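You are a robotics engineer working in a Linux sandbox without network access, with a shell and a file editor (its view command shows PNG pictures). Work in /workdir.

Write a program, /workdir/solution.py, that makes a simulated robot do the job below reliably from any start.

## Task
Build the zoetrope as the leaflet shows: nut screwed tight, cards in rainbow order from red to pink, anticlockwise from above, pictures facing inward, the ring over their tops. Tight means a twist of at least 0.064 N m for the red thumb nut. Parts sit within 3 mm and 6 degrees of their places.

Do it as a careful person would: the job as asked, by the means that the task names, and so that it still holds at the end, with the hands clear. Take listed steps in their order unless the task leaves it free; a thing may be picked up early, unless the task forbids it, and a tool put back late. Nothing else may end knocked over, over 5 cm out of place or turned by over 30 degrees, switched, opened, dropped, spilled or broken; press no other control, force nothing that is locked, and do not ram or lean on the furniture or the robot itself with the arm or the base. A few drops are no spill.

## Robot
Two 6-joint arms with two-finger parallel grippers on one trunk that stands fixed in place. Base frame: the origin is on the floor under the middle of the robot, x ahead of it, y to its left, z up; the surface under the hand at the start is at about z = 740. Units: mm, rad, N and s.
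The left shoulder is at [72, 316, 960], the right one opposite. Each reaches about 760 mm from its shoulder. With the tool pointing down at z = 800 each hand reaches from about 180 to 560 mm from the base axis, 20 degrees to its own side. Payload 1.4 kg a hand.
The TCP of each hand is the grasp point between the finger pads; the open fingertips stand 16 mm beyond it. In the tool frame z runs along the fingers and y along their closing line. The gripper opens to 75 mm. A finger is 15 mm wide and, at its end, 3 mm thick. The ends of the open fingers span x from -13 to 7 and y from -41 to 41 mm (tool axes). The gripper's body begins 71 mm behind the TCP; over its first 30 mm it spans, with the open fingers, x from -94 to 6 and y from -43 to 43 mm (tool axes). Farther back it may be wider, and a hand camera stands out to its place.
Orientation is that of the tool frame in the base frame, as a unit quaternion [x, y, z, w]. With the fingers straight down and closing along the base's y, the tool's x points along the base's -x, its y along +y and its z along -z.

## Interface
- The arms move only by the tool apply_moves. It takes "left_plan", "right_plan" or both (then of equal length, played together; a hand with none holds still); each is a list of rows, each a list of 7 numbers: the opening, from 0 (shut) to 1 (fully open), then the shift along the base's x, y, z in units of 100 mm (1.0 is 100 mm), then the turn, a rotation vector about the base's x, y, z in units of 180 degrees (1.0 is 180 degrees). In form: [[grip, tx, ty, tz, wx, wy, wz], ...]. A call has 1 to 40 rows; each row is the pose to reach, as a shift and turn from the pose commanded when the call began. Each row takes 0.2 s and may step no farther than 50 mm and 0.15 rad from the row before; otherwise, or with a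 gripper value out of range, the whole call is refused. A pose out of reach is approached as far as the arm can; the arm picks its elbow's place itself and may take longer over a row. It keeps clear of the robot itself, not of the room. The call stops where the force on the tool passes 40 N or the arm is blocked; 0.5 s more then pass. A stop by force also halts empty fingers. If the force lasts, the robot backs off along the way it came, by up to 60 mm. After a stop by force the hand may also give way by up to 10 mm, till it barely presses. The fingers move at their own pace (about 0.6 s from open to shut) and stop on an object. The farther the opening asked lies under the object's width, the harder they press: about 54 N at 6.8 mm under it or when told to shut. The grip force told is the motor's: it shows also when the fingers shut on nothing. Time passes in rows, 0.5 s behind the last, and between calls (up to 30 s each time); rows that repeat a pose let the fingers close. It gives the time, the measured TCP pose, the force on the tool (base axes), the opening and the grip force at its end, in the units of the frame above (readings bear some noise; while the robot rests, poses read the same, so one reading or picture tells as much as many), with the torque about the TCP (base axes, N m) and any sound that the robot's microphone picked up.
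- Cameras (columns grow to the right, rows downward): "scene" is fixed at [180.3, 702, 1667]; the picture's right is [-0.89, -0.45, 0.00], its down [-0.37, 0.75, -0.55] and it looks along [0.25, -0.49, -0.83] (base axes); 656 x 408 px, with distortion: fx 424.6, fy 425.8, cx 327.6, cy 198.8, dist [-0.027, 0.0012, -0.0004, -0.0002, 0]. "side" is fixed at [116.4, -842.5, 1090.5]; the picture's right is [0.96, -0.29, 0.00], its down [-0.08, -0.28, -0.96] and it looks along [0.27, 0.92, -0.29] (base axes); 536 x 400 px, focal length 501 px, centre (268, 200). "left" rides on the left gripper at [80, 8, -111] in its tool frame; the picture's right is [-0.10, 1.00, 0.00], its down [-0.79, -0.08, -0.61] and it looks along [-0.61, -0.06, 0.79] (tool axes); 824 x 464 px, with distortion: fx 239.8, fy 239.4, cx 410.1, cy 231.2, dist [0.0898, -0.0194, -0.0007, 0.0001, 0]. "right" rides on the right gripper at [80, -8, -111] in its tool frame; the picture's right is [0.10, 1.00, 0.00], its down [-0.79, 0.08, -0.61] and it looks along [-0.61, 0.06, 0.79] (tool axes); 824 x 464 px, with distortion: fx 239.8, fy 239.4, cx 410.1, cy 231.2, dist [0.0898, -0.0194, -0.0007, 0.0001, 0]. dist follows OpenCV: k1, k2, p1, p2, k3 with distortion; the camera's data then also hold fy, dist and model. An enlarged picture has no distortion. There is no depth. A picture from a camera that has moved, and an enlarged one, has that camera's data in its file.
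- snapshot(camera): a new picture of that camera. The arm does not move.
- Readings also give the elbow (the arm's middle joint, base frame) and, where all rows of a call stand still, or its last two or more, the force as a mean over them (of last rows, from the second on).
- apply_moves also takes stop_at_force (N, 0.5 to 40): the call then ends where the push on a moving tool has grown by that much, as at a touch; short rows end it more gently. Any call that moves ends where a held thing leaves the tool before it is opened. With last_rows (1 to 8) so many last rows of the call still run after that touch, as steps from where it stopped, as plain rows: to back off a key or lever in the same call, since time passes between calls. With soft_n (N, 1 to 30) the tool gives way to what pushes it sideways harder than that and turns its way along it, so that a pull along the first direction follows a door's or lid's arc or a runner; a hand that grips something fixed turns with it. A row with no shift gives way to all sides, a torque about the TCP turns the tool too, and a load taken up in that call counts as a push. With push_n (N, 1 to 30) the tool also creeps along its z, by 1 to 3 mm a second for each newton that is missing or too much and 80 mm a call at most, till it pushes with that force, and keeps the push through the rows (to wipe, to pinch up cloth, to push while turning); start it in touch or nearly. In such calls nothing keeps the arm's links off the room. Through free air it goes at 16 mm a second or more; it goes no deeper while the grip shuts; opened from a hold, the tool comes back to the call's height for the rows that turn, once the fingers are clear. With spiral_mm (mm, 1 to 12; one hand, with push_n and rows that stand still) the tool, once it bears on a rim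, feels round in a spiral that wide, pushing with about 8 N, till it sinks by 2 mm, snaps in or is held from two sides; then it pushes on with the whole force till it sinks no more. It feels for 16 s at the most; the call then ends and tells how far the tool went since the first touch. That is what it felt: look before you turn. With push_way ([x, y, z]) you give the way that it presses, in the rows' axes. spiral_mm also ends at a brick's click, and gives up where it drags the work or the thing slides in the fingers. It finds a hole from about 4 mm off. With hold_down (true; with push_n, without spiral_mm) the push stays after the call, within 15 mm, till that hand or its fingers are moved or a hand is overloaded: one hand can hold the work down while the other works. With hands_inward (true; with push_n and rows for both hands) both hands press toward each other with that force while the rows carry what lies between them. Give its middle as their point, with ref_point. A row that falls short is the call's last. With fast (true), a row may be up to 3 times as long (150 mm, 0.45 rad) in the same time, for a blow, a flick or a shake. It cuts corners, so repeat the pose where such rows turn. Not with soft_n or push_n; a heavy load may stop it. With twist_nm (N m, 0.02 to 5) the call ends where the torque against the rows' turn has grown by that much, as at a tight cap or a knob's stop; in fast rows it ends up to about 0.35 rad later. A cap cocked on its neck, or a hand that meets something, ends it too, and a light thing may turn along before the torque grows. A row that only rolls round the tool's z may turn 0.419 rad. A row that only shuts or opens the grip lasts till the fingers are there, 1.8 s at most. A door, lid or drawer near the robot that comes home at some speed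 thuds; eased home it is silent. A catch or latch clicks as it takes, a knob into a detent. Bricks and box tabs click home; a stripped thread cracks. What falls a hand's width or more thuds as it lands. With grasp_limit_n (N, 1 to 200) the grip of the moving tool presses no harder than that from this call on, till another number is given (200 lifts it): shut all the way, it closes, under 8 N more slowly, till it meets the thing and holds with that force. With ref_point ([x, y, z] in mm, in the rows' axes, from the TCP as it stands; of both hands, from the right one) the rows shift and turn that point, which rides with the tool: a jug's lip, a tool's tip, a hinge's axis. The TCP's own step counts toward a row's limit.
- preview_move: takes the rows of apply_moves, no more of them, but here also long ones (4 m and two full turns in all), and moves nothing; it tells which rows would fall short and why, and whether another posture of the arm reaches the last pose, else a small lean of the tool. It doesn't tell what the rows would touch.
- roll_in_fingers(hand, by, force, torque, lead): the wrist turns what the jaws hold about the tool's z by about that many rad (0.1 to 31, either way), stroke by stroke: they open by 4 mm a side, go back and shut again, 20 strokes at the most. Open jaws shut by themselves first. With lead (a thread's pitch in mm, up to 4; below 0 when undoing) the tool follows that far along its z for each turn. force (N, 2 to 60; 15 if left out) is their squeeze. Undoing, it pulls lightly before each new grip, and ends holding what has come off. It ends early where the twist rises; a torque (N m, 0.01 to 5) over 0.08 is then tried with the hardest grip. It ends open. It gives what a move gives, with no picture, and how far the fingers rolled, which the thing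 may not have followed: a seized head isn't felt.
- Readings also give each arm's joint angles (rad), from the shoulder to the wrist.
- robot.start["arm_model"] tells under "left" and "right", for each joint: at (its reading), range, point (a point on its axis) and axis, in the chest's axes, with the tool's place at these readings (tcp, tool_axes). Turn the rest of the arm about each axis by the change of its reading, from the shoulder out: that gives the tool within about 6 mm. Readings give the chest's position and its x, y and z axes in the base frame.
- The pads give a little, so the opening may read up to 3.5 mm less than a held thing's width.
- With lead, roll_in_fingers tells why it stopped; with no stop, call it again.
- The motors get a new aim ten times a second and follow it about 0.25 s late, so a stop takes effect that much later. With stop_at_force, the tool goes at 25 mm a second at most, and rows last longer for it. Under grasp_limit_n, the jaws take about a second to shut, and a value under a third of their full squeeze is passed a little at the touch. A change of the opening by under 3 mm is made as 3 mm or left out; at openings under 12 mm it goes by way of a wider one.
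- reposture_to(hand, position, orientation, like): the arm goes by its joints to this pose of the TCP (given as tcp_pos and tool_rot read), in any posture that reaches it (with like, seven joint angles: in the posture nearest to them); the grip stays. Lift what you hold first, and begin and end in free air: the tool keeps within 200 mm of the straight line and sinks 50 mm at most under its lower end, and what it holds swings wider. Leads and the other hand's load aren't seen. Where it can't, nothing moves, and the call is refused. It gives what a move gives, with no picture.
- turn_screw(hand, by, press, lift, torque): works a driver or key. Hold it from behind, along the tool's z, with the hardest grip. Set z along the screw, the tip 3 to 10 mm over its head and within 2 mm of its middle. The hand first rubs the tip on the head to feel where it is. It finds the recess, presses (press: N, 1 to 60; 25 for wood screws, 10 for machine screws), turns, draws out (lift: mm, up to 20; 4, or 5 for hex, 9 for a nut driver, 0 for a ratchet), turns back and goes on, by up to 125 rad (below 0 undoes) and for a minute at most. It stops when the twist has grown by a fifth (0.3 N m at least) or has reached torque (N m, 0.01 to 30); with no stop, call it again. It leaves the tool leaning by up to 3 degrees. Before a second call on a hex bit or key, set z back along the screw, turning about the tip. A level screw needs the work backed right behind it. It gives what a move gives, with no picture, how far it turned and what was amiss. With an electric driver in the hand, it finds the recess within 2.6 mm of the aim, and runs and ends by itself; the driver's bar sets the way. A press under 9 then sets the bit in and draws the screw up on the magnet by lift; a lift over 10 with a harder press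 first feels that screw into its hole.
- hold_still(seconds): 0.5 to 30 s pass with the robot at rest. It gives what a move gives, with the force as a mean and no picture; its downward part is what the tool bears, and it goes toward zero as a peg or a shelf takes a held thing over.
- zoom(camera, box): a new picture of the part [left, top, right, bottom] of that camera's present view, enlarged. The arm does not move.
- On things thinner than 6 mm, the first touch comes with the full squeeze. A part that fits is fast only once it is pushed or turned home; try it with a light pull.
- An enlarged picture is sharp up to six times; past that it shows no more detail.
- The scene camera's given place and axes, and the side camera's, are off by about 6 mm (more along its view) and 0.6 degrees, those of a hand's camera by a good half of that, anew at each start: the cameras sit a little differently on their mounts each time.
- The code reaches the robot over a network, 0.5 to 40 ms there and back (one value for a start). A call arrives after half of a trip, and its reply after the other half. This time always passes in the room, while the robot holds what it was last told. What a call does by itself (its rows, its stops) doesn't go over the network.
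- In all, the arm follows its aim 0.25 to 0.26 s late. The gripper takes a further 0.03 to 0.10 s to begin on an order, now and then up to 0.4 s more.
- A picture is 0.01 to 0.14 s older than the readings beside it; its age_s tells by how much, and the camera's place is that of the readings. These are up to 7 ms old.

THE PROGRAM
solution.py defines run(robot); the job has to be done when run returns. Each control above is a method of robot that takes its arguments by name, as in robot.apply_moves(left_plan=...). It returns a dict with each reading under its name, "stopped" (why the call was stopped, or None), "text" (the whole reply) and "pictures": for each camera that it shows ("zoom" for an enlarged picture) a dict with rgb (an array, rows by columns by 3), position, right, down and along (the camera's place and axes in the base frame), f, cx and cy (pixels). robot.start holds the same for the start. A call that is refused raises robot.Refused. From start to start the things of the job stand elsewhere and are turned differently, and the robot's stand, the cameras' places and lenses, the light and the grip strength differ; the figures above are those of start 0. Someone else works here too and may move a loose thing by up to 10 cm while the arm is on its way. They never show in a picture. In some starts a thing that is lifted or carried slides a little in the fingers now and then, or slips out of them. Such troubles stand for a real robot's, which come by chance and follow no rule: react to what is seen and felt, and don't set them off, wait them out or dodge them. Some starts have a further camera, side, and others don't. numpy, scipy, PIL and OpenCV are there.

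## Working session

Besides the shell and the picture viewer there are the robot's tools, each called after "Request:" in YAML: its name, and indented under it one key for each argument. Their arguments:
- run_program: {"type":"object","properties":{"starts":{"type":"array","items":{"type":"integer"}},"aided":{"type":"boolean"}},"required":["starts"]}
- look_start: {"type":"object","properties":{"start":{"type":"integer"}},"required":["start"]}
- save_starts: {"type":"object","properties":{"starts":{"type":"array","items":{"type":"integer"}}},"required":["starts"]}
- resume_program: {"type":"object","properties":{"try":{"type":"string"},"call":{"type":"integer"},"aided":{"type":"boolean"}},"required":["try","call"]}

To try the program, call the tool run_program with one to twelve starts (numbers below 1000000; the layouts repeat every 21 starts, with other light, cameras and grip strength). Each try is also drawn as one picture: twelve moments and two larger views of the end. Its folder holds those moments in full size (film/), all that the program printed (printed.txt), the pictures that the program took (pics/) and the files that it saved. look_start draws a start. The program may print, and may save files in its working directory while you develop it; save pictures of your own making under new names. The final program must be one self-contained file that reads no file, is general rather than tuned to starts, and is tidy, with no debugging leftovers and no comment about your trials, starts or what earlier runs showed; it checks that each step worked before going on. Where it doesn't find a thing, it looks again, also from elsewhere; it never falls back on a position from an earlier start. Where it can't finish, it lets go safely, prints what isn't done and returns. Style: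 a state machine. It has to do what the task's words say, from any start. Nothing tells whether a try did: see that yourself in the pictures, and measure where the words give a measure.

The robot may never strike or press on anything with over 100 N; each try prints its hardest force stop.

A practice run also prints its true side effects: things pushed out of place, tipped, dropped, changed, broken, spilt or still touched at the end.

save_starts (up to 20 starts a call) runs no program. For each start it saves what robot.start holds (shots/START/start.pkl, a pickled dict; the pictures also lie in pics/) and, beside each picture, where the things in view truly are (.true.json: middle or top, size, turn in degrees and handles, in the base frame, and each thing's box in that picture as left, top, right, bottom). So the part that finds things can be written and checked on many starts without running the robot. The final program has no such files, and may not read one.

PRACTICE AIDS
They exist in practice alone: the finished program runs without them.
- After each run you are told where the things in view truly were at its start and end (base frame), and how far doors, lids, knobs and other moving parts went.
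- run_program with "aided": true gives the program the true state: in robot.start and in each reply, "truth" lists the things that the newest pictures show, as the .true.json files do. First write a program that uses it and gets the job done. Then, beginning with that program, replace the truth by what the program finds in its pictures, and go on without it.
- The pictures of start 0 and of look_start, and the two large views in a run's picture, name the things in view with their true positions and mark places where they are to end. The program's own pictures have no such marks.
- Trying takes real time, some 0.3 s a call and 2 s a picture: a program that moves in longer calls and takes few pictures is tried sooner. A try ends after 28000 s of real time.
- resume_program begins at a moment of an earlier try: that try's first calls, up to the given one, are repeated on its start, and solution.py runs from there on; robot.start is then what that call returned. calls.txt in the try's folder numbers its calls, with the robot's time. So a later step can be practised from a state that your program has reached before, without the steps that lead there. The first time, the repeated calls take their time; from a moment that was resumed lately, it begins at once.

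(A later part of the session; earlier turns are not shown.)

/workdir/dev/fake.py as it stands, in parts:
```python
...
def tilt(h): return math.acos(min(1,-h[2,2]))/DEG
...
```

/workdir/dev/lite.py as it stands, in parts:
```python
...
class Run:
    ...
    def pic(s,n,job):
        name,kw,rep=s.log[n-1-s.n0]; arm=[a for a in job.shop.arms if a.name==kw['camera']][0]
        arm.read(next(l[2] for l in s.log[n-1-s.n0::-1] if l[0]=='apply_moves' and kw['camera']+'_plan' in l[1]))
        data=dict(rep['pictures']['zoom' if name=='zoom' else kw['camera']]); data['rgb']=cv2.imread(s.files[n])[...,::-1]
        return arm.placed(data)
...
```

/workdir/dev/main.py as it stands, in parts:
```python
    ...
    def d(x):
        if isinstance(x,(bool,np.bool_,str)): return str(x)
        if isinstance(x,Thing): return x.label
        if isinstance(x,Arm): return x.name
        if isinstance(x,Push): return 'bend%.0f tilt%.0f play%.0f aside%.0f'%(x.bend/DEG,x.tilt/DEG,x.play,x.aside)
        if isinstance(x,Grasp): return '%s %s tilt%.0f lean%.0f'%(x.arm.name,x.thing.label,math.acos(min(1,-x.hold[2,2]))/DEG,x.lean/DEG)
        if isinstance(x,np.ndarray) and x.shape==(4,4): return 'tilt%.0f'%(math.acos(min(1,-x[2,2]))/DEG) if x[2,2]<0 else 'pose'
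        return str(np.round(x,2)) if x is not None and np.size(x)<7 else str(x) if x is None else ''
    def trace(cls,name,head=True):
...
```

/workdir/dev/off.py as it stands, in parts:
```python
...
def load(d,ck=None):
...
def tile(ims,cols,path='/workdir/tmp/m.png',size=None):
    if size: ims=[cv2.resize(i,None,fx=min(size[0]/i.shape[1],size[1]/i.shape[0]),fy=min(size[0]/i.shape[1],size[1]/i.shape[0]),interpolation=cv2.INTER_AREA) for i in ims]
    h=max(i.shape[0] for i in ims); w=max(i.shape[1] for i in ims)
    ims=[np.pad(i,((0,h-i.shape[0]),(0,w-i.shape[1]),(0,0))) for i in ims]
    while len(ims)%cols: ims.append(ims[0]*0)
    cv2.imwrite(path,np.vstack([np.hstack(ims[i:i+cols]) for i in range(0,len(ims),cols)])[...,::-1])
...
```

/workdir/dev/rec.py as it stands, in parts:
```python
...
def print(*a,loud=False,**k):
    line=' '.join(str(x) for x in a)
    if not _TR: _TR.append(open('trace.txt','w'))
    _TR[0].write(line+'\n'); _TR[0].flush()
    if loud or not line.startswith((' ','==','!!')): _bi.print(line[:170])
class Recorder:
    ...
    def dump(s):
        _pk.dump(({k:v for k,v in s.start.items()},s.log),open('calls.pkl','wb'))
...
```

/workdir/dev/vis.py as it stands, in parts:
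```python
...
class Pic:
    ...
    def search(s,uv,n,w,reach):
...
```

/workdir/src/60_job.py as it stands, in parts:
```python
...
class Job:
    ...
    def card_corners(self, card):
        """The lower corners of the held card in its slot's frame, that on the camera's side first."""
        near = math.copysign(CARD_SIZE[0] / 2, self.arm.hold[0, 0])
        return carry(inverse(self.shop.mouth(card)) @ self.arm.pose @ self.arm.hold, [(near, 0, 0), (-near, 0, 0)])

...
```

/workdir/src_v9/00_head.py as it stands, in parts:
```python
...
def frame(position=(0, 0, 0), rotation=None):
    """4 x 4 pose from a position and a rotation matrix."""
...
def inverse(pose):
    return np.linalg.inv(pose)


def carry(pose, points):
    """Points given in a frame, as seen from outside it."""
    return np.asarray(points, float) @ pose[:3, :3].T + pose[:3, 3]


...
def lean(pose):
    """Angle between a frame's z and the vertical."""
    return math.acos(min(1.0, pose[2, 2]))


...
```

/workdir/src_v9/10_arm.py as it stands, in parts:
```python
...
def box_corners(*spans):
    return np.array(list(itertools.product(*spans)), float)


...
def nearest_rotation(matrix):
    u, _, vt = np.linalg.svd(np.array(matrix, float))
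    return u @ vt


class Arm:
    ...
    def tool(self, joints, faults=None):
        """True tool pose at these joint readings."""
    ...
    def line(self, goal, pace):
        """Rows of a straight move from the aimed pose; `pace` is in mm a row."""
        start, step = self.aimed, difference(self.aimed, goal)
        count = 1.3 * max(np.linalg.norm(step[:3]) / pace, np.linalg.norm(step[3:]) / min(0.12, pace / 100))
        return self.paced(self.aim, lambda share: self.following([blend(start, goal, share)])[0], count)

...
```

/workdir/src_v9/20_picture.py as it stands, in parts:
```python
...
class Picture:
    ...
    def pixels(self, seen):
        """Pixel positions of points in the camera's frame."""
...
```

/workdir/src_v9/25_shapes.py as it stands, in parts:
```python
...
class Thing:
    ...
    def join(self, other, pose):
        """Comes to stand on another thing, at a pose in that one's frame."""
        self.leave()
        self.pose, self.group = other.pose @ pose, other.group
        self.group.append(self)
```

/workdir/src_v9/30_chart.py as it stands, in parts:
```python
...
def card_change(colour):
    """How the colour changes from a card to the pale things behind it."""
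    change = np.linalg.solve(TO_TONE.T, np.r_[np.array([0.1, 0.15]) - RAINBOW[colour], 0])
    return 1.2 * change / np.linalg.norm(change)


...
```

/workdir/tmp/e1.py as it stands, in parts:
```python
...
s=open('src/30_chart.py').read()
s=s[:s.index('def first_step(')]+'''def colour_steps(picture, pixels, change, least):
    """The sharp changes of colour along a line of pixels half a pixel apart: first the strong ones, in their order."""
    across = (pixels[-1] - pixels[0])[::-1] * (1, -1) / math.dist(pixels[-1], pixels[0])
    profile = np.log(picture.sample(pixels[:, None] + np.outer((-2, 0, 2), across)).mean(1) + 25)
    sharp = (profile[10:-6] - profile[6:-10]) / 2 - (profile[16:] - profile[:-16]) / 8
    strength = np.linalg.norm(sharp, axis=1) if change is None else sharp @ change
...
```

View /workdir/tmp/m.png

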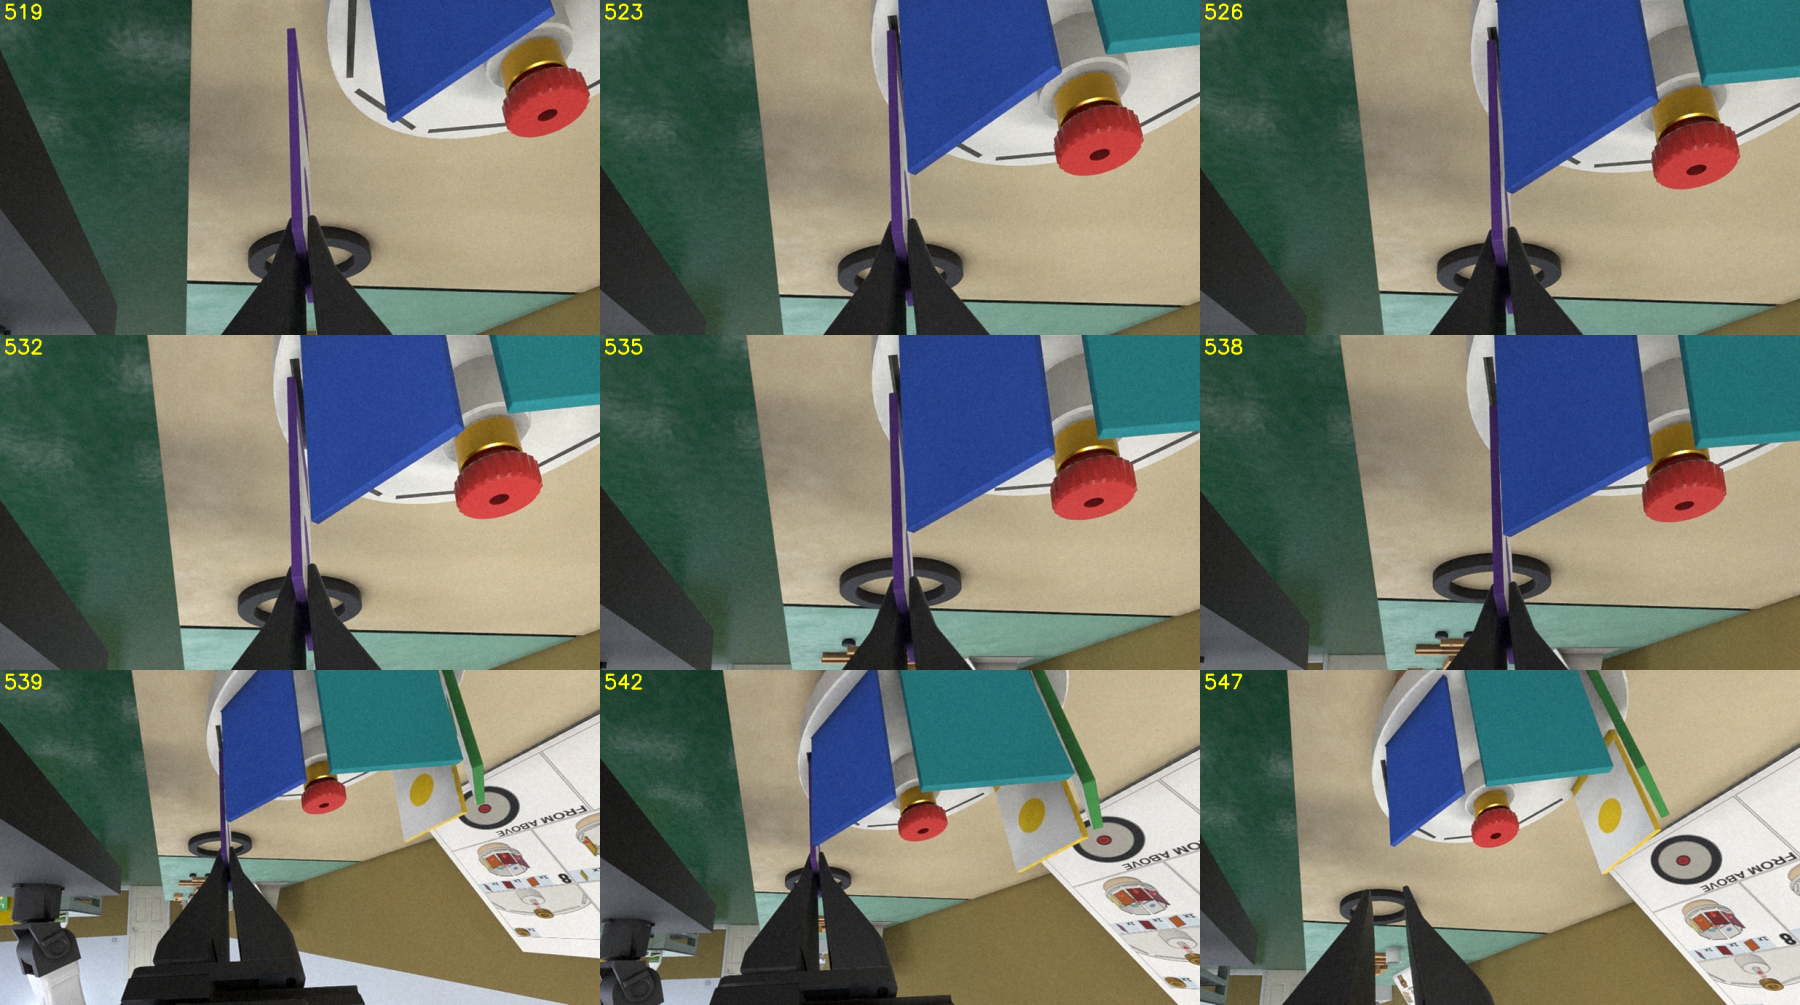

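```bash
cd /workdir && cat src/20_picture.py src/25_shapes.py
```

```text
# ---------------------------------------------------------------- pictures and edges

# Ways in which the colour changes when an outline is crossed outward. Weights that sum
# to zero act on logarithms, so shadows and colour casts do not show in them.
LIGHTER = np.array([1, 1, 1]) / 3
WARMER = np.array([1.0, 0, -1])
LESS_RED = np.array([-1.0, 1, 0])
LESS_BLUE = np.array([0.0, 1, -1])
WIDEST_VIEW = 1.8
# The squared number of spreads beyond which a fit is not believed.
UNLIKELY = 22


class Picture:
    """A picture from a hand camera, with its lens and its pose."""

    def __init__(self, data):
        self.image = cv2.GaussianBlur(data["rgb"].astype(np.float32), (0, 0), 0.7)
        self.height, self.width = self.image.shape[:2]
        self.read_pose = frame(data["position"], nearest_rotation([data[k] for k in ("right", "down", "along")]).T)
        self.focal = np.array([data["f"], data.get("fy", data["f"])])
        self.centre = np.array([data["cx"], data["cy"]]) - 0.5
        self.distortion = data.get("dist", [0] * 5)

    def locate(self):
        """Works out the true pose and what the hand hides, by the arm's present calibration."""
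        in_tool = self.arm.camera_in_tool()
        self.tool = self.arm.tool(self.joints)
        self.pose = self.tool @ in_tool
        self.blind, self.screens = [], []
        for corners in finger_corners(self.opening) + [body_corners(self.opening)]:
            seen = carry(inverse(in_tool), corners)
            self.blind.append(Hull(seen[:, :2] / seen[:, 2:]))

    def screened_by(self, things, subject=None):
        """Leaves out from now on what these things hide. The subject's main body hides nothing."""
        self.screens = [(solid, inverse(thing.pose) @ self.pose) for thing in things
                        for solid in thing.kind.solids[thing.kind.bodies if thing is subject else 0:]]
        return self

    def pixels(self, seen):
        """Pixel positions of points in the camera's frame."""
        depth = np.maximum(seen[..., 2], 1.0)
        x, y = seen[..., 0] / depth, seen[..., 1] / depth
        k1, k2, p1, p2, k3 = self.distortion
        r2 = x * x + y * y
        capped = np.minimum(r2, WIDEST_VIEW ** 2)
        gain = 1 + capped * (k1 + capped * (k2 + capped * k3))
        bent = [x * gain + 2 * p1 * x * y + p2 * (r2 + 2 * x * x), y * gain + p1 * (r2 + 2 * y * y) + 2 * p2 * x * y]
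        return np.stack(bent, -1) * self.focal + self.centre

    def pixel_of(self, point):
        return self.pixels(carry(inverse(self.pose), point))

    def on_table(self, pixel, z=TABLE + 8):
        """The point at a height that shows at a pixel."""
        slopes = np.zeros(2)
        for _ in range(20):
            slopes += (pixel - self.pixels(np.r_[slopes, 1] * 100)) / self.focal * 0.8
        ray = self.pose[:3, :3] @ np.r_[slopes, 1]
        return self.pose[:3, 3] + ray * (z - self.pose[2, 3]) / min(ray[2], -0.05)

    def shows(self, seen, margin=0.015):
        """Which points in the camera's frame are in the picture and not behind the hand."""
        slopes = seen[..., :2] / np.maximum(seen[..., 2:], 1.0)
        pixels = self.pixels(seen)
        shown = (seen[..., 2] > 20) & (np.linalg.norm(slopes, axis=-1) < WIDEST_VIEW)
        shown &= ((pixels > 3) & (pixels < (self.width - 4, self.height - 4))).all(-1)
        for hull in self.blind if margin is not None else []:
            shown &= hull.distance(slopes) > margin
        for solid, camera in self.screens:
            shown &= ~solid.hides(camera[:3, 3], carry(camera, seen), 1.2)
        return shown

    def sample(self, pixels):
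        grid = pixels.reshape(len(pixels), -1, 2).astype(np.float32)
        colours = cv2.remap(self.image, grid, None, cv2.INTER_LINEAR, borderMode=cv2.BORDER_REPLICATE)
        return colours.reshape(*pixels.shape[:-1], 3)

    def colours(self, points):
        """Logarithmic colours at points of the room, and which of them are in view."""
        seen = carry(inverse(self.pose), points)
        return np.log(self.sample(self.pixels(seen)) + 6), self.shows(seen)

    def edge_offsets(self, pixels, normals, change, reach):
        """Distance to the best edge along each normal, and that edge's strength."""
        places = np.arange(-reach - 1.5, reach + 1.51, 0.5)
        across = pixels[:, None] + places[None, :, None] * normals[:, None]
        along = (normals[:, ::-1] * (1, -1))[:, None]
        profile = sum(self.sample(across + k * along) for k in (-1, 0, 1)) / 3
        if abs(change.sum()) < 1e-6:
            signal = np.log(profile + 10) @ change
        else:
            signal = profile @ change
            signal /= np.abs(signal).max(1, keepdims=True) + 10
        slope, places = (signal[:, 3:] - signal[:, :-3]) / 1.5, (places[3:] + places[:-3]) / 2
        before, peak, after = slope[:, :-2], slope[:, 1:-1], slope[:, 2:]
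        strength = np.where((peak >= before) & (peak >= after), peak, 0)
        offsets = places[1:-1] + 0.25 * (before - after) / np.minimum(before - 2 * peak + after, -1e-9)
        best = np.arange(len(pixels)), np.argmax(strength * np.exp(-0.5 * (places[1:-1] / (1.2 * reach)) ** 2), 1)
        return offsets[best], strength[best]


class Outline:
    """Points on an edge of a thing, their tangents, a point on the inner side, and the colour change."""

    def __init__(self, points, tangents, inner, change):
        self.points, self.change = np.array(points, float), change
        self.tangents = np.broadcast_to(np.array(tangents, float), self.points.shape)
        self.inner = np.broadcast_to(np.array(inner, float), self.points.shape)

    def only(self, keep):
        return Outline(self.points[keep], self.tangents[keep], self.inner[keep], self.change)


def joined(outlines):
    parts = [np.vstack([getattr(o, key) for o in outlines]) for key in ("points", "tangents", "inner")]
    return Outline(*parts, outlines[0].change)


def segment(start, end, count, inner, change, margin=0.1):
    start, end = np.array(start, float), np.array(end, float)
    shares = np.linspace(margin, 1 - margin, count)[:, None] if count > 1 else np.array([[0.5]])
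    return Outline(start + shares * (end - start), (end - start) / np.linalg.norm(end - start), inner, change)


def ring_points(radius, z, count, phase=0.0):
    angles = phase + (np.arange(count) + 0.5) * 2 * math.pi / count
    return np.c_[radius * np.cos(angles), radius * np.sin(angles), np.broadcast_to(z, count)]


def circle(radius, z, count, change):
    points = ring_points(radius, z, count)
    return Outline(points, np.cross(UP, points) / radius, (0, 0, z), change)


def turned(profile, eye, count, change):
    """Contour of a turned shape. Its profile runs up the outside, as corners (radius, z)."""
    profile, parts = np.array(profile, float), []
    spokes = ring_points(1, 0, count, heading(eye))
    runs = np.diff(profile, axis=0)
    normals = [run[1] * spokes - run[0] * UP for run in runs / np.linalg.norm(runs, axis=1)[:, None]]
    for (radius, z), before, after in zip(profile[1:], normals, normals[1:]):
        points = radius * spokes + z * UP
        on_contour = ((eye - points) * before).sum(1) * ((eye - points) * after).sum(1) < 0
        parts.append(Outline(points, np.cross(UP, spokes), points - before - after, change).only(on_contour))
    return joined(parts)


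def box_contour(size, eye, counts, change, odd_face=None):
    """Contour of a box that stands on the origin, leaving out a face of another colour."""
    half = np.array(size) / 2
    middle, parts = half * UP, []
    faces = {(axis, side): side * half[axis] * np.eye(3)[axis] for axis in range(3) for side in (-1, 1)}
    shown = [(axis, side) for axis, side in faces
             if side * (eye - middle)[axis] > half[axis] and (axis, side) != odd_face]
    for face, other in itertools.product(shown, faces):
        if other not in shown and other[0] != face[0]:
            axis = 3 - face[0] - other[0]
            point, run = middle + faces[face] + faces[other], faces[axis, 1]
            parts.append(segment(point - run, point + run, counts[axis], middle + faces[face], change,
                                 0.05 if half[axis] > 5 else 0.35))
    return joined(parts)


class Sighting:
    """Points of one thing, and the lines in one picture on which they were seen."""

    def __init__(self, picture, points, targets, normals, expected=0):
        self.picture, self.expected = picture, expected
        self.points, self.targets, self.normals = points, targets, normals

    @classmethod
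    def of_edges(cls, picture, in_camera, outlines, reach, margin=0.015):
        found, expected = [(np.zeros((0, 3)), np.zeros((0, 2)), np.zeros((0, 2)))], 0
        for outline in outlines(inverse(in_camera)[:3, 3]):
            outline = outline.only(picture.shows(carry(in_camera, outline.points), margin))
            if not len(outline.points):
                continue
            expected += len(outline.points)
            pixels, ahead, inner = (picture.pixels(carry(in_camera, p)) for p in (
                outline.points, outline.points + 0.2 * outline.tangents, outline.inner))
            normals = (ahead - pixels)[:, ::-1] * (1, -1)
            normals /= np.linalg.norm(normals, axis=1)[:, None] + 1e-9
            normals *= np.sign(((pixels - inner) * normals).sum(1))[:, None]
            offsets, strength = picture.edge_offsets(pixels, normals, outline.change, reach)
            keep = strength > 0.018
            found.append((outline.points[keep], (pixels + offsets[:, None] * normals)[keep], normals[keep]))
        return cls(picture, *(np.vstack(part) for part in zip(*found)), expected)

    @classmethod
    def of_middle(cls, picture, pixel):
        return cls(picture, np.array([8 * UP] * 2), np.array([pixel] * 2), np.eye(2))

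    def misses(self, in_camera, shift=0.0):
        return ((self.picture.pixels(carry(in_camera, self.points) + shift) - self.targets) * self.normals).sum(1)

    def linearised(self, in_camera):
        """The misses, and how they change with a small motion of the thing in its own frame."""
        misses = self.misses(in_camera)
        slopes = np.stack([self.misses(in_camera, 0.05 * in_camera[:3, k]) - misses for k in range(3)], 1) / 0.05
        return misses, np.c_[slopes, np.cross(self.points, slopes)]

    def normal_equations(self, in_camera, tolerance):
        """Robust least squares for such a motion."""
        misses, jacobian = self.linearised(in_camera)
        weights = 1 / (1 + (misses / tolerance) ** 2) ** 2 / (1 + len(misses) / 30) / max(0.4, tolerance / 2) ** 2
        return jacobian.T @ (jacobian * weights[:, None]), jacobian.T @ (misses * weights)

    def pulled(self, in_camera, step, prior, tolerances):
        """The small motion of the thing that suits the lines best, starting from `step`."""
        for tolerance in tolerances:
            matrix, vector = self.normal_equations(in_camera @ nudge(step), tolerance)
            step = step - np.linalg.solve(matrix + prior, vector + prior @ step)
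        return step

    def hits(self, in_camera, within):
        return int((np.abs(self.misses(in_camera)) < within).sum())


def firmness(spread, pivot):
    """Weights against small motions of a thing whose pose is good to `spread` at a point of it."""
    scaled = into_frame(frame(pivot)) / np.array(spread, float)[:, None]
    return scaled.T @ scaled


class Fit:
    """Pose of a thing by its edges, from a guess that is good to `spread` along the thing's axes.

    The edges are sought within `reach` mm of the guess, then of places round it. `shown` is
    the number of their points that are in view, and `share` the part of these that was met.
    """

    def __init__(self, picture, guess, outlines, spread, reach, margin=0.015, camera=None, pivot=(0, 0, 0)):
        in_camera = inverse(picture.pose if camera is None else camera) @ guess
        middle = np.vstack([outline.points for outline in outlines(inverse(in_camera)[:3, 3])]).mean(0)
        scale = picture.focal[0] / np.linalg.norm(carry(in_camera, middle))
        prior, self.share = firmness(spread, pivot), -1.0
        for start in [np.zeros(3), *ring_points(reach, 0, 8, math.pi / 8)]:
            step = np.r_[start @ in_camera[:3, :3], 0, 0, 0]
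            for pixels in np.geomspace(max(3.0, reach * scale * (0.6 if start.any() else 1)), 2.5, 5):
                sighting = Sighting.of_edges(picture, in_camera @ nudge(step), outlines, pixels, margin)
                step = sighting.pulled(in_camera, step, prior, (pixels, pixels / 2, pixels / 3))
            share = sighting.hits(in_camera @ nudge(step), max(1.2, 0.3 * scale)) / max(8, sighting.expected)
            if not start.any() or (share > self.share + 0.08 and step @ prior @ step < UNLIKELY):
                self.pose, self.step, self.share, self.shown = guess @ nudge(step), step, share, sighting.expected
            if self.share > 0.85:
                break


def best_fit(fits):
    """Of fits from ever less likely guesses, the first good one, or else one that is clearly the best."""
    best = None
    for fit in fits:
        if best is None or fit.share > best.share + 0.15:
            best = fit
        if best.share > 0.75:
            break
    return best


def finger_outlines(opening):
    """Contour of both fingers as their own camera sees them."""
    parts = []
    for side in (-1, 1):
        def at(x, thick, z):
            return x, side * (opening / 2 + thick), z
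        runs = [(at(5.44, 0.6, TIP), at(5.44, 2.2, TIP), 3), (at(5.44, 2.78, TIP), at(5.37, 7.67, -11.2), 10),
                (at(5.37, 7.67, -11.2), at(5.45, 21.73, -45), 8), (at(4.5, 0, TIP), at(-6, 0, 15.9), 5),
                (at(-7.05, 0, 15.87), at(-30.3, 0.52, -12), 10)]
        parts += [segment(a, b, count, at(0, 2, -5), LIGHTER) for a, b, count in runs]
    return lambda eye: [joined(parts)]


# ---------------------------------------------------------------- the parts' shapes
# Each part's frame has its origin under its middle and z up. A card's picture faces its y.

SLOT_APOTHEM, SLOT_LENGTH, SLOT_WIDTH, SLOT_DEPTH, DISC_TOP = 67.1, 46.6, 3.2, 15.0, 17.9
RACK_SIZE, RACK_SLOTS, RACK_FLOOR, RACK_PLAY = (270.0, 50.0, 18.0), (-99.0, -33.0, 33.0, 99.0), 5.0, 7 * DEG
CARD_SIZE = (46.0, 2.75, 85.0)
SPINDLE_TIP = 115.0


def stand_outlines(eye):
    return [turned([(0, 0), (60.8, 0), (62, 1.2), (62, 12.4), (60.8, 13.6), (14, 28)], eye, 144, -WARMER)]


def turntable_outlines(eye):
    return [turned([(0, 0), (76, 0), (77, 1), (77, 16.8), (75.9, 17.9), (0, 17.9)], eye, 48, LESS_BLUE)]


def slot_pose(index):
    """A slot's mouth in the turntable's frame, turned as its card is to stand."""
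    return upright(0, 0, DISC_TOP, index * math.pi / 4) @ upright(SLOT_APOTHEM, 0, 0, math.pi / 2)


def slot_outlines(indices):
    corners = np.array([(-1, -1, 0), (1, -1, 0), (1, 1, 0), (-1, 1, 0)]) * (SLOT_LENGTH / 2, SLOT_WIDTH / 2, 0)
    outline = joined([segment(*carry(slot_pose(index), corners[[i, i - 1]]), (2, 8)[i % 2], slot_pose(index)[:3, 3],
                              LIGHTER, (0.35, 0.04)[i % 2]) for index in indices for i in range(4)])
    return lambda eye: [outline]


def ring_outlines(eye):
    return [turned([(68, 0), (79, 0), (79.5, 0.5), (79.5, 15), (78.5, 16), (59.5, 16), (58.6, 15.1), (58.6, 0),
                    (68, 0)], eye, 48, LIGHTER)]


def collar_outlines(eye):
    return [turned([(0, 0), (10.1, 0), (10.75, 0.65), (10.75, 11.35), (10.1, 12), (0, 12)], eye, 24, -WARMER)]


def nut_outlines(eye):
    return [turned([(0, 4.7), (13.35, 4.7), (13.35, 12.9), (12.65, 14), (0, 14)], eye, 64, LESS_RED)]


def rack_outlines(eye):
    return [box_contour(RACK_SIZE, eye, (16, 4, 2), -WARMER)]


def card_outlines(change):
    return lambda eye: [box_contour(CARD_SIZE, eye, (10, 3, 16), change, (1, 1))]


def drum(*profile):
    """A convex turned shape, given its corners as (radius, z)."""
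    return Hull(np.vstack([ring_points(1.02 * radius, z, 16) for radius, z in profile]))


def block(length, width, height):
    return Hull(box_corners((-length / 2, length / 2), (-width / 2, width / 2), (0, height)))


def hoop(inner, outer, height):
    """A ring as convex pieces."""
    rims = [ring_points(radius, z, 12) for radius in (inner, 1.03 * outer) for z in (0, height)]
    return [Hull([rim[i - k] for rim in rims for k in (0, 1)]) for i in range(12)]


def lathe(*profile):
    """Points on a turned shape, given its corners as (radius, z)."""
    points = []
    for start, end in zip(profile, profile[1:]):
        for radius, z in np.linspace(start, end, 2 + int(math.dist(start, end) / 8)):
            points.append(ring_points(radius, z, max(6, int(radius))))
    return np.vstack(points)


def slab(length, width, height):
    """Points on the top and the sides of a box that stands on the origin."""
    spans = [np.linspace(low, high, 2 + int((high - low) / 8))
             for low, high in ((-length / 2, length / 2), (-width / 2, width / 2), (0, height))]
    points = box_corners(*spans)
    return points[(np.abs(points) >= np.array([length / 2, width / 2, height]) - 0.01).any(1)]


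class Kind:
    """How a kind of thing looks and how it is held.

    The first `bodies` of its solids carry its outlines. The fingers close on `width`,
    with their tips at the height `floor`.
    """

    def __init__(self, material, radii, outlines, surface, solids, width=0.0, floor=0.0, bodies=1):
        self.material, (self.inner, self.outer) = material, radii
        self.outlines, self.surface, self.solids, self.bodies = outlines, surface, solids, bodies
        self.width, self.floor = width, floor
        self.height = surface[:, 2].max()
        self.corners = np.vstack([solid.corners for solid in solids])


KINDS = {
    "stand": Kind("wood", (0, 62), stand_outlines,
                  lathe((62, 0), (62, 13), (14, 28), (14, 40), (4, 40), (4, SPINDLE_TIP)),
                  [drum((62, 0), (62, 13), (14, 28)), drum((14, 28), (14, 40)), drum((4, 40), (4, SPINDLE_TIP))],
                  8, 75),
    "turntable": Kind("white", (0, 77), turntable_outlines, lathe((77, 0), (77, 18), (16, 18), (16, 40), (4, 40)),
                      [drum((77, 0), (77, 18)), drum((16, 18), (16, 40))], 32, 22),
    "ring": Kind("black", (58, 80), ring_outlines, lathe((58, 0), (58, 16), (80, 16), (80, 0)),
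                 hoop(58, 80, 16), 21, 3, bodies=12),
    "collar": Kind("brass", (3, 11), collar_outlines, lathe((11, 0), (11, 12), (4, 12)),
                   [drum((11, 0), (11, 12))], 22, 3),
    "nut": Kind("red", (0, 14), nut_outlines, lathe((9, 0), (14, 4), (14, 14), (3, 14)),
                [drum((9, 0), (14, 4), (14, 14))], 28, 4),
    "rack": Kind("wood", (0, 137), rack_outlines, slab(*RACK_SIZE), [block(*RACK_SIZE)]),
    "card": Kind(None, (0, 23), None, slab(*CARD_SIZE), [block(*CARD_SIZE)], 3, 65),
}


class Thing:
    """A thing and its pose. The things of one `group` stand on each other and move as one."""

    def __init__(self, name, pose):
        self.name, self.kind, self.pose = name, KINDS[name], pose
        self.label, self.colour, self.group = name, None, [self]

    @property
    def place(self):
        return self.pose[:3, 3]

    @property
    def resting(self):
        """Its pose, with its group set upright on the table."""
        base = self.group[0].pose
        return level(base, TABLE) @ inverse(base) @ self.pose

    @property
    def surface(self):
        return carry(self.pose, self.kind.surface)

    def move_to(self, pose):
        motion = pose @ inverse(self.pose)
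        for member in self.group:
            member.pose = motion @ member.pose

    def leave(self):
        if self is not self.group[0]:
            self.group.remove(self)
            self.group = [self]

    def join(self, other, pose):
        """Comes to stand on another thing, at a pose in that one's frame."""
        self.leave()
        self.pose, self.group = other.pose @ pose, other.group
        self.group.append(self)
```

```bash
cd /workdir && sed -n '/^def card_change/,/^def fit_card/p' src/30_chart.py; grep -n "RAINBOW" src/30_chart.py | head -3; ls runs | tail -30 | tr '\n' ' '; df -h /workdir | tail -1; nproc
```

```text
def card_change(colour):
    """How the colour changes from a card to the pale things behind it."""
    change = np.linalg.solve(TO_TONE.T, np.r_[np.array([0.1, 0.15]) - RAINBOW[colour], 0])
    return 1.2 * change / np.linalg.norm(change)


# ---------------------------------------------------------------- a card seen edge on

# What it counts against a choice of corners that one is left out or is not the first one met; their noise.
LEFT_OUT, NOT_FIRST, CORNER_NOISE = 9.0, 3.0, 0.07 * DEG


def colour_steps(picture, pixels, change, least, width):
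    """The sharp changes of colour in a strip along pixels half a pixel apart: first the strong ones, in their order."""
    across = (pixels[-1] - pixels[0])[::-1] * (1, -1) / math.dist(pixels[-1], pixels[0])
    strip = picture.sample(pixels[:, None] + np.outer(range(-width, width + 1, 2), across))
    profiles = np.log((strip[:, :-2] + strip[:, 1:-1] + strip[:, 2:]) / 3 + 25)
    sharp = (profiles[10:-6] - profiles[6:-10]) / 2 - (profiles[16:] - profiles[:-16]) / 8
    strength = np.sqrt(np.clip(sharp @ change, 0, None) * np.linalg.norm(sharp, axis=-1)).max(1)
    distances = np.abs(np.arange(len(strength))[:, None] - np.arange(len(strength)))
    tops = np.flatnonzero((strength >= (strength * (distances < 8)).max(1)) & (strength > max(least, 0.2 * strength.max())))
    strong = (0.99 if change is LIGHTER else 0.25) * strength.max()
    weights = [np.clip(strength - 0.6 * strength[top], 0, None) * (distances[top] < 4)
               for top in sorted(tops, key=lambda top: strength[top] < strong)[:4]]
    return [weight @ pixels[8:-8] / weight.sum() for weight in weights]


def card_corners(picture, in_camera, change):
    """Sightings of where the narrow side of a card may begin, may bend into the top, and where the top may end."""
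    side, half, top = math.copysign(1, inverse(in_camera)[0, 3]), CARD_SIZE[0] / 2, CARD_SIZE[2]
    runs = [([(half, 50), (half, 0), (half, -34)], change, 0.018, 4),
            ([(half, top - 22), (half, top), (half - 14, top)], LIGHTER, 0.007, 2),
            ([(16 - half, top), (-half, top), (-18 - half, top)], change, 0.018, 6)]
    for run, *edge in runs:
        points = np.array([(side * x, 0, z) for x, z in run])
        start, corner, end = picture.pixels(carry(in_camera, points))
        pixels = np.vstack([np.linspace(a, b, max(12, int(2 * math.dist(a, b))), endpoint=False)
                            for a, b in ((start, corner), (corner, end))])
        targets = colour_steps(picture, pixels, *edge) if picture.shows(carry(in_camera, points[1:2]), None)[0] else []
        yield [Sighting(picture, points[1:2], target[None], (end - start)[None] / math.dist(start, end))
               for target in targets]


def card_step(picture, pose, change, covariance):
    """The card's small motion in its plane, by the likeliest choice of corners."""
    in_camera, noise = inverse(picture.pose) @ pose, (CORNER_NOISE * picture.focal[0]) ** 2 * np.eye(3)
    options = [[(0.0, np.zeros(6), LEFT_OUT)]
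               + [(*sighting.linearised(in_camera), NOT_FIRST * (rank > 0)) for rank, sighting in enumerate(sightings)]
               for sightings in card_corners(picture, in_camera, change)]

    def judged(choice):
        misses, jacobian, costs = (np.vstack(part) for part in zip(*choice))
        pulls = np.linalg.solve(jacobian @ covariance @ jacobian.T + noise, misses)
        return costs.sum() + 10 * math.log(1 + (misses * pulls).sum() / 9), -covariance @ jacobian.T @ pulls[:, 0]

    return min(map(judged, itertools.product(*options)), key=lambda verdict: verdict[0])[1]


def fit_card(picture, card, guesses, across, within, pivot):
104:RAINBOW = {"red": (1.1, 0.13), "orange": (0.64, 1.07), "yellow": (0.21, 1.3), "green": (-0.59, 0.68),
130:    misses = np.linalg.norm(np.array(tones)[:, None] - np.array(list(RAINBOW.values())), axis=-1)
132:        card, colour = cards[index], list(RAINBOW)[choice]
046_start35 046_start36 046_start37 046_start40 046_start46 047_start22 047_start24 047_start26 047_start28 047_start57 047_start58 048_start27 048_start42 048_start50 048_start51 048_start65 048_start80 049_start27 050_start48 050_start49 050_start54 050_start67 050_start80 050_start95 051_start101 051_start116 051_start70 051_start86 051_start88 051_start96 /dev/vda        252G  5.2G   77G   7% /
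2
```

```bash
cd /workdir && cat > tmp/h10.py <<'E'
import re,glob,numpy as np
np.set_printoptions(precision=1,suppress=True,linewidth=200)
n=0
for f in sorted(glob.glob('/workdir/runs/04[8-9]_*/trace.txt')+glob.glob('/workdir/runs/05*/trace.txt')):
    cur=None; out=[]
    for l in open(f):
        m=re.search(r'\[(\d+) t=\d+\] pick\(left (\w+) card tilt(\d+) lean(\d+)',l)
        if m: cur=[m[2],m[3],[]]; out.append(cur)
        m=re.search(r'\[(\d+)\] fit look_at_load (\w+) step \[(.*?)\] \[(.*?)\] share ([\d.]+)',l)
        if m and cur and m[2]==cur[0]:
            a=[float(x) for x in m[3].split()]; b=[float(x) for x in m[4].split()]
            cur[2].append((int(m[1]),a[0],a[2],b[1]))
    for c in out:
        n+=1
        if c[2] and (max([abs(s[3]) for s in c[2]])>1.3 or max([abs(s[2]) for s in c[2][1:]],default=0)>1.2):
            print(f.split('/')[-2],c[0],'tilt',c[1],' | '.join('%d: %.1f %.1f %.1f°'%s for s in c[2]))
print(n)
E
python3 tmp/h10.py
```

```text
048_start50 blue tilt 0 352: -0.7 -4.3 -1.1° | 356: -1.9 -3.2 -2.6° | 359: 2.9 -7.0 1.1° | 365: -0.1 14.3 3.3° | 370: -1.6 -1.8 0.3° | 374: -0.7 -2.9 0.1° | 377: -0.0 0.1 0.1° | 381: -2.4 2.2 -1.7° | 384: -1.1 -8.3 -2.9° | 387: 3.9 5.3 4.7° | 390: 2.0 -1.5 1.4° | 393: -2.3 1.9 -1.6°
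048_start51 blue tilt 0 356: -1.3 -4.2 -1.7° | 360: -0.1 0.1 -0.1° | 363: -0.0 0.0 0.0°
048_start80 orange tilt 0 591: 1.4 -3.6 0.1° | 595: 0.6 -3.4 2.5° | 598: 0.0 0.0 0.0° | 601: -0.5 2.9 -2.5° | 604: -0.0 0.1 -0.1° | 607: -0.1 0.2 -0.2°
050_start48 orange tilt 12 586: 1.3 3.0 -1.2° | 590: 0.3 -1.6 2.0° | 593: 0.1 -0.1 0.2° | 596: -0.0 0.2 -0.3°
050_start49 pink tilt 0 609: 1.0 0.2 0.3° | 613: 0.1 -0.1 0.2° | 616: 0.7 -3.5 2.5° | 619: -0.4 3.0 -2.9° | 622: -0.2 0.3 -0.0° | 625: -0.0 0.0 -0.0° | 628: 0.0 -0.0 0.0°
050_start67 purple tilt 24 473: 0.8 1.1 -0.5° | 477: 0.1 -1.1 1.6°
050_start95 blue tilt 0 393: 0.6 -1.6 -1.5° | 397: 0.1 -0.1 -0.0°
050_start95 yellow tilt 12 494: -0.1 -0.1 -0.5° | 498: -1.8 -1.4 0.7° | 501: -0.1 -0.0 0.0° | 504: -0.1 -0.1 -0.0°
051_start116 blue tilt 0 388: 1.4 -3.1 1.4° | 392: -1.8 4.0 -0.8° | 395: -0.1 0.2 0.1° | 398: 0.1 -0.1 -0.0° | 401: -0.0 -0.0 -0.0°
051_start86 purple tilt 24 519: 0.2 -1.9 -0.4° | 523: 0.2 -1.9 2.5° | 526: -0.2 1.7 -2.6° | 529: 0.3 -2.2 3.2° | 532: 0.4 -2.6 4.2° | 535: -3.3 0.7 2.0° | 538: -0.1 0.6 -1.0°
051_start88 purple tilt 24 482: 2.2 -3.9 0.8° | 486: -0.2 1.2 -1.9° | 489: -2.9 1.7 0.5° | 492: 0.2 -0.1 -0.0°
135
```

```bash
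cd /workdir && cat dev/off.py | head -60; cat > tmp/h11.py <<'E'
"""collect all held-card looks"""
import sys; sys.path.insert(0,'/workdir/dev')
from lite import *
import os
os.makedirs('/workdir/tmp/held',exist_ok=True)
for d in sorted(glob.glob('/workdir/runs/04[8-9]_*')+glob.glob('/workdir/runs/05*')):
    name=os.path.basename(d)
    if name.startswith('049') or os.path.exists('/workdir/tmp/held/%s.pkl'%name): continue
    R=Run(name); cards=[]; cur=None
    for l in R.trace.split('\n'):
        m=re.search(r'\[(\d+) t=\d+\] pick\(left (\w+) card tilt(\d+) lean(\d+)',l)
        if m: cur=dict(run=name,colour=m[2],tilt=int(m[3]),lean=int(m[4]),calls=[],steps=[]); cards.append(cur)
        m=re.search(r'\[(\d+)\] fit look_at_load (\w+) step \[(.*?)\] \[(.*?)\] share ([\d.]+)',l)
        if m and cur and m[2]==cur['colour']:
            cur['calls'].append(int(m[1])); cur['steps'].append([float(x) for x in (m[3]+' '+m[4]).split()])
    cards=[c for c in cards if c['calls']]
    for c in cards:
        job=R.job(c['calls'][0]); arm=job.shop.arms[0]
        c['hold0']=arm.hold.copy(); c['looks']=[]
        for n in c['calls']:
            name_,kw,rep=R.log[n-1-R.n0]
            data=dict(rep['pictures']['zoom']); data.pop('rgb',None)
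            c['looks'].append((n,R.files[n]))
    pickle.dump(cards,open('/workdir/tmp/held/%s.pkl'%name,'wb')); print(name,len(cards))
E
python3 tmp/h11.py; python3 tmp/e80.py | head -24
```

```text
"""offline harness: loads src and a recorded run"""
import sys,glob,pickle,os,json,time,numpy as np,cv2
sys.path.insert(0,'/workdir/dev')
from kin import layout
for _f in sorted(glob.glob('/workdir/src/*.py')):
    exec(compile(open(_f).read(),_f,'exec'),globals())
np.set_printoptions(precision=2,suppress=True,linewidth=170)
class Fake:
    def __init__(s,st): s.start=st
exec(open('/workdir/dev/rec.py').read()); del print
FILES={}
def load(d,ck=None):
    st,log=pickle.load(open(d+'/calls.pkl','rb'))
    r=Fake(st)
    if ck:
        global STATE
        STATE=thaw(open(ck,'rb').read(),r); B=getattr(STATE,'hands',STATE); arms={a.name:a for a in B.arms}; n0=int(ck.split('_')[-1][:-4])
    else: arms={n:Arm(r,n) for n in('left','right')}; n0=0
    pics={}; files=[f for f in sorted(glob.glob(d+'/pics/*.png'),key=lambda f:int(os.path.basename(f).split('_')[0])) if not os.path.basename(f).startswith('000_')]
    files=files[len(files)-sum(l[0] in('zoom','snapshot') for l in log):]
    for i,(name,kw,rep) in enumerate(log):
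        if 'left_tcp_pos' in rep:
            for a in arms.values():
                if name not in('zoom','snapshot') : a.read(rep)
        if name in('zoom','snapshot'): f=files.pop(0)
        if name in('zoom','snapshot'): FILES[i+1+n0]=f
        if name in('zoom','snapshot') and kw['camera'] in arms:
            key='zoom' if name=='zoom' else kw['camera']
            data=dict(rep['pictures'][key]); data['rgb']=cv2.imread(f)[...,::-1]
            p=arms[kw['camera']].placed(data); p.n=i+1+n0; p.zoom=name=='zoom'; pics[p.n]=p
    return arms,pics,log
def truth(s):
    out={}
    for t in layout(s%21): out.setdefault(t['name'],[]).append(t)
    return out
def overlay(p,items,scale=2,crop=None,gain=1.3,margin=0.015,reach=3,camera=None):
    """items: list of (pose, outlines)"""
    im=np.clip(p.image*gain,0,255).astype(np.uint8); im=cv2.resize(im,None,fx=scale,fy=scale,interpolation=cv2.INTER_CUBIC)
    allp=[]
    for pose,ol in items:
        ic=inverse(p.pose if camera is None else camera)@pose
        for o in ol(inverse(ic)[:3,3]):
            seen=carry(ic,o.points); px=p.pixels(seen)[p.shows(seen,margin)]; allp.append(px)
            for u in px: cv2.circle(im,tuple(((u+.5)*scale*16-8).round().astype(int)),20,(0,255,0),-1,cv2.LINE_AA,4)
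        if reach:
            sg=Sighting.of_edges(p,ic,ol,reach,margin)
            for u in sg.targets: cv2.circle(im,tuple(((u+.5)*scale*16-8).round().astype(int)),14,(255,0,255),-1,cv2.LINE_AA,4)
    if crop:
        px=np.vstack(allp)
        if len(px):
            lo=np.maximum(0,(px.min(0)-crop)*scale).astype(int); hi=((px.max(0)+crop)*scale).astype(int); im=im[lo[1]:hi[1],lo[0]:hi[0]]
    return im
def tile(ims,cols,path='/workdir/tmp/m.png',size=None):
    if size: ims=[cv2.resize(i,None,fx=min(size[0]/i.shape[1],size[1]/i.shape[0]),fy=min(size[0]/i.shape[1],size[1]/i.shape[0]),interpolation=cv2.INTER_AREA) for i in ims]
    h=max(i.shape[0] for i in ims); w=max(i.shape[1] for i in ims)
    ims=[np.pad(i,((0,h-i.shape[0]),(0,w-i.shape[1]),(0,0))) for i in ims]
    while len(ims)%cols: ims.append(ims[0]*0)
    cv2.imwrite(path,np.vstack([np.hstack(ims[i:i+cols]) for i in range(0,len(ims),cols)])[...,::-1])
def replay(d,ck):
    """job of a checkpoint, and the run's pictures located by its calibration"""
048_start27 0
048_start42 8
048_start50 8
048_start51 8
048_start65 8
048_start80 8
050_start48 8
050_start49 8
050_start54 8
050_start67 8
050_start80 3
050_start95 8
051_start101 8
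051_start116 8
051_start70 8
051_start86 5
051_start88 8
051_start96 8
287 274
xmean ynear yfar znear zfar heldup turn
[[ -3.   -1.2  -1.1 -12.8 -11.8  -2.2 -25.3]
 [ -2.9  -1.   -1.  -12.  -11.1  -1.9 -18. ]
 [ -2.3  -0.8  -0.7 -11.4 -10.5  -1.2   0.9]
 [ -1.1  -0.1   0.  -10.2  -9.4  -0.3   2.8]
 [ -0.    0.6   0.8  -9.   -8.    0.7  16.7]
 [  0.7   0.9   1.3  -8.4  -7.5   1.1  23.7]
 [  1.2   1.4   1.3  -7.9  -7.3   1.9  25.7]]
seat first
[[ -3.9  -1.9  -1.8 -19.8 -19.6   0.3   1. ]
 [ -3.1  -1.6  -1.1 -19.6 -19.3   0.6   1. ]
 [ -2.4  -0.9  -0.8 -19.3 -19.    0.9   1. ]
 [ -0.9   0.1   0.1 -18.5 -18.1   1.7   1. ]
 [  0.1   0.9   1.  -17.3 -17.    2.8   1. ]
 [  0.7   1.1   1.3 -17.  -16.5   3.2   1. ]
 [  1.2   1.4   1.6 -14.6 -13.9   5.6   1. ]]
042_start29 641 True True [ 23.9   0.  -10.6 -22.1  -0.3  -9.7] -0.49 turn -18.4 [array([ 21.9,   0.8, -17.3, -24.1,   0.7, -17.1,   2.8])]
042_start59 562 False None [ 24.1   0.1  -4.  -21.9   0.3  -3.8] 4.79 turn 2.6 
042_start59 703 True True [-22.6   0.  -10.3  23.4  -0.2 -10. ] -0.91 turn -25.3 [array([-23.8,   0.5, -17. ,  22.2,   0.5, -17.1,   3. ])]
044_start53 599 False None [-23.    0.3  -5.8  22.9   0.4  -5. ] 1.07 turn 1.9 
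045_start30 422 False None [ 24.    1.8  -2.5 -21.8  -2.   -0.9] 5.16 turn -2.3 
045_start30 695 False None [ 11.3  -3.9  -5.8 -34.7  -3.1  -3.9] 6.1 turn 25.5 
045_start30 722 True False [ 14.   -1.5  -7.2 -31.9  -2.   -5.3] 4.79 turn 0.0 [array([  1.3,  -3. ,  -9.2, -44.5,  -3.1,  -5.8,  11.7]), array([ 13.3,   1.7, -15.2, -32.7,   1.7, -13.4,   5.4])]
```

```bash
cd /workdir && cat > tmp/hl.py <<'E'
import sys; sys.path.insert(0,'/workdir/dev')
from lite import *
_runs={}
def cards(pattern='*'):
    return [c for f in sorted(glob.glob('/workdir/tmp/held/%s.pkl'%pattern)) for c in pickle.load(open(f,'rb'))]
def looks(c):
    R=_runs.get(c['run']) or _runs.setdefault(c['run'],Run(c['run']))
    job=R.job(c['calls'][0]); arm=job.shop.arms[0]
    return job,arm,[R.pic(n,job) for n in c['calls']]
def strip(p,hold,colour,scale=2,w=60):
    """picture round the card with corner candidates"""
    ic=inverse(p.pose)@p.tool@hold
    im=np.clip(p.image*1.6,0,255).astype(np.uint8); im=cv2.resize(im,None,fx=scale,fy=scale,interpolation=cv2.INTER_CUBIC)
    px=p.pixels(carry(ic,box_corners((-23,23),(0,),(0,85))))
    for u in px: cv2.line(im,tuple(((u+(8,0)+.5)*scale).astype(int)),tuple(((u+(25,0)+.5)*scale).astype(int)),(0,255,0),1)
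    for k,ss in enumerate(card_corners(p,ic,card_change(colour))):
        for r,s in enumerate(ss):
            u=s.targets[0]; cv2.line(im,tuple(((u-(8,0)+.5)*scale).astype(int)),tuple(((u-(28-4*r,0)+.5)*scale).astype(int)),[(255,255,0),(0,255,255),(255,0,255)][k],1)
    x=int(px[:,0].mean()*scale); return im[:,max(0,x-w*scale):x+w*scale]
def pinched(p,hold):
    plane = np.array([(1, 0, 1), (0, 1, 0), (1, 0, 1)])
    return p.tool @ frame(hold[:3, 3] * plane[0], nearest_rotation(hold[:3, :3] * plane))
E
cat > tmp/h12.py <<'E'
import sys; sys.path.insert(0,'/workdir/tmp')
from hl import *
c=[c for c in cards(sys.argv[1]) if c['colour']==sys.argv[2]][0]
job,arm,ps=looks(c); hold=c['hold0']; ims=[]
for n,p in zip(c['calls'],ps):
    im=strip(p,hold,c['colour']).copy(); cv2.putText(im,str(n),(5,25),0,0.9,(255,255,0),2); ims.append(im)
tile(ims[:8],min(8,len(ims)))
print(hold, ps[0].image.shape, ps[0].focal)
E
python3 tmp/h12.py 051_start86 purple
```

```text
[[-0.91  0.   -0.41 28.74]
 [ 0.    1.    0.    0.  ]
 [ 0.41  0.   -0.91 76.8 ]
 [ 0.    0.    0.    1.  ]] (460, 824, 3) [614.2 614.2]
```

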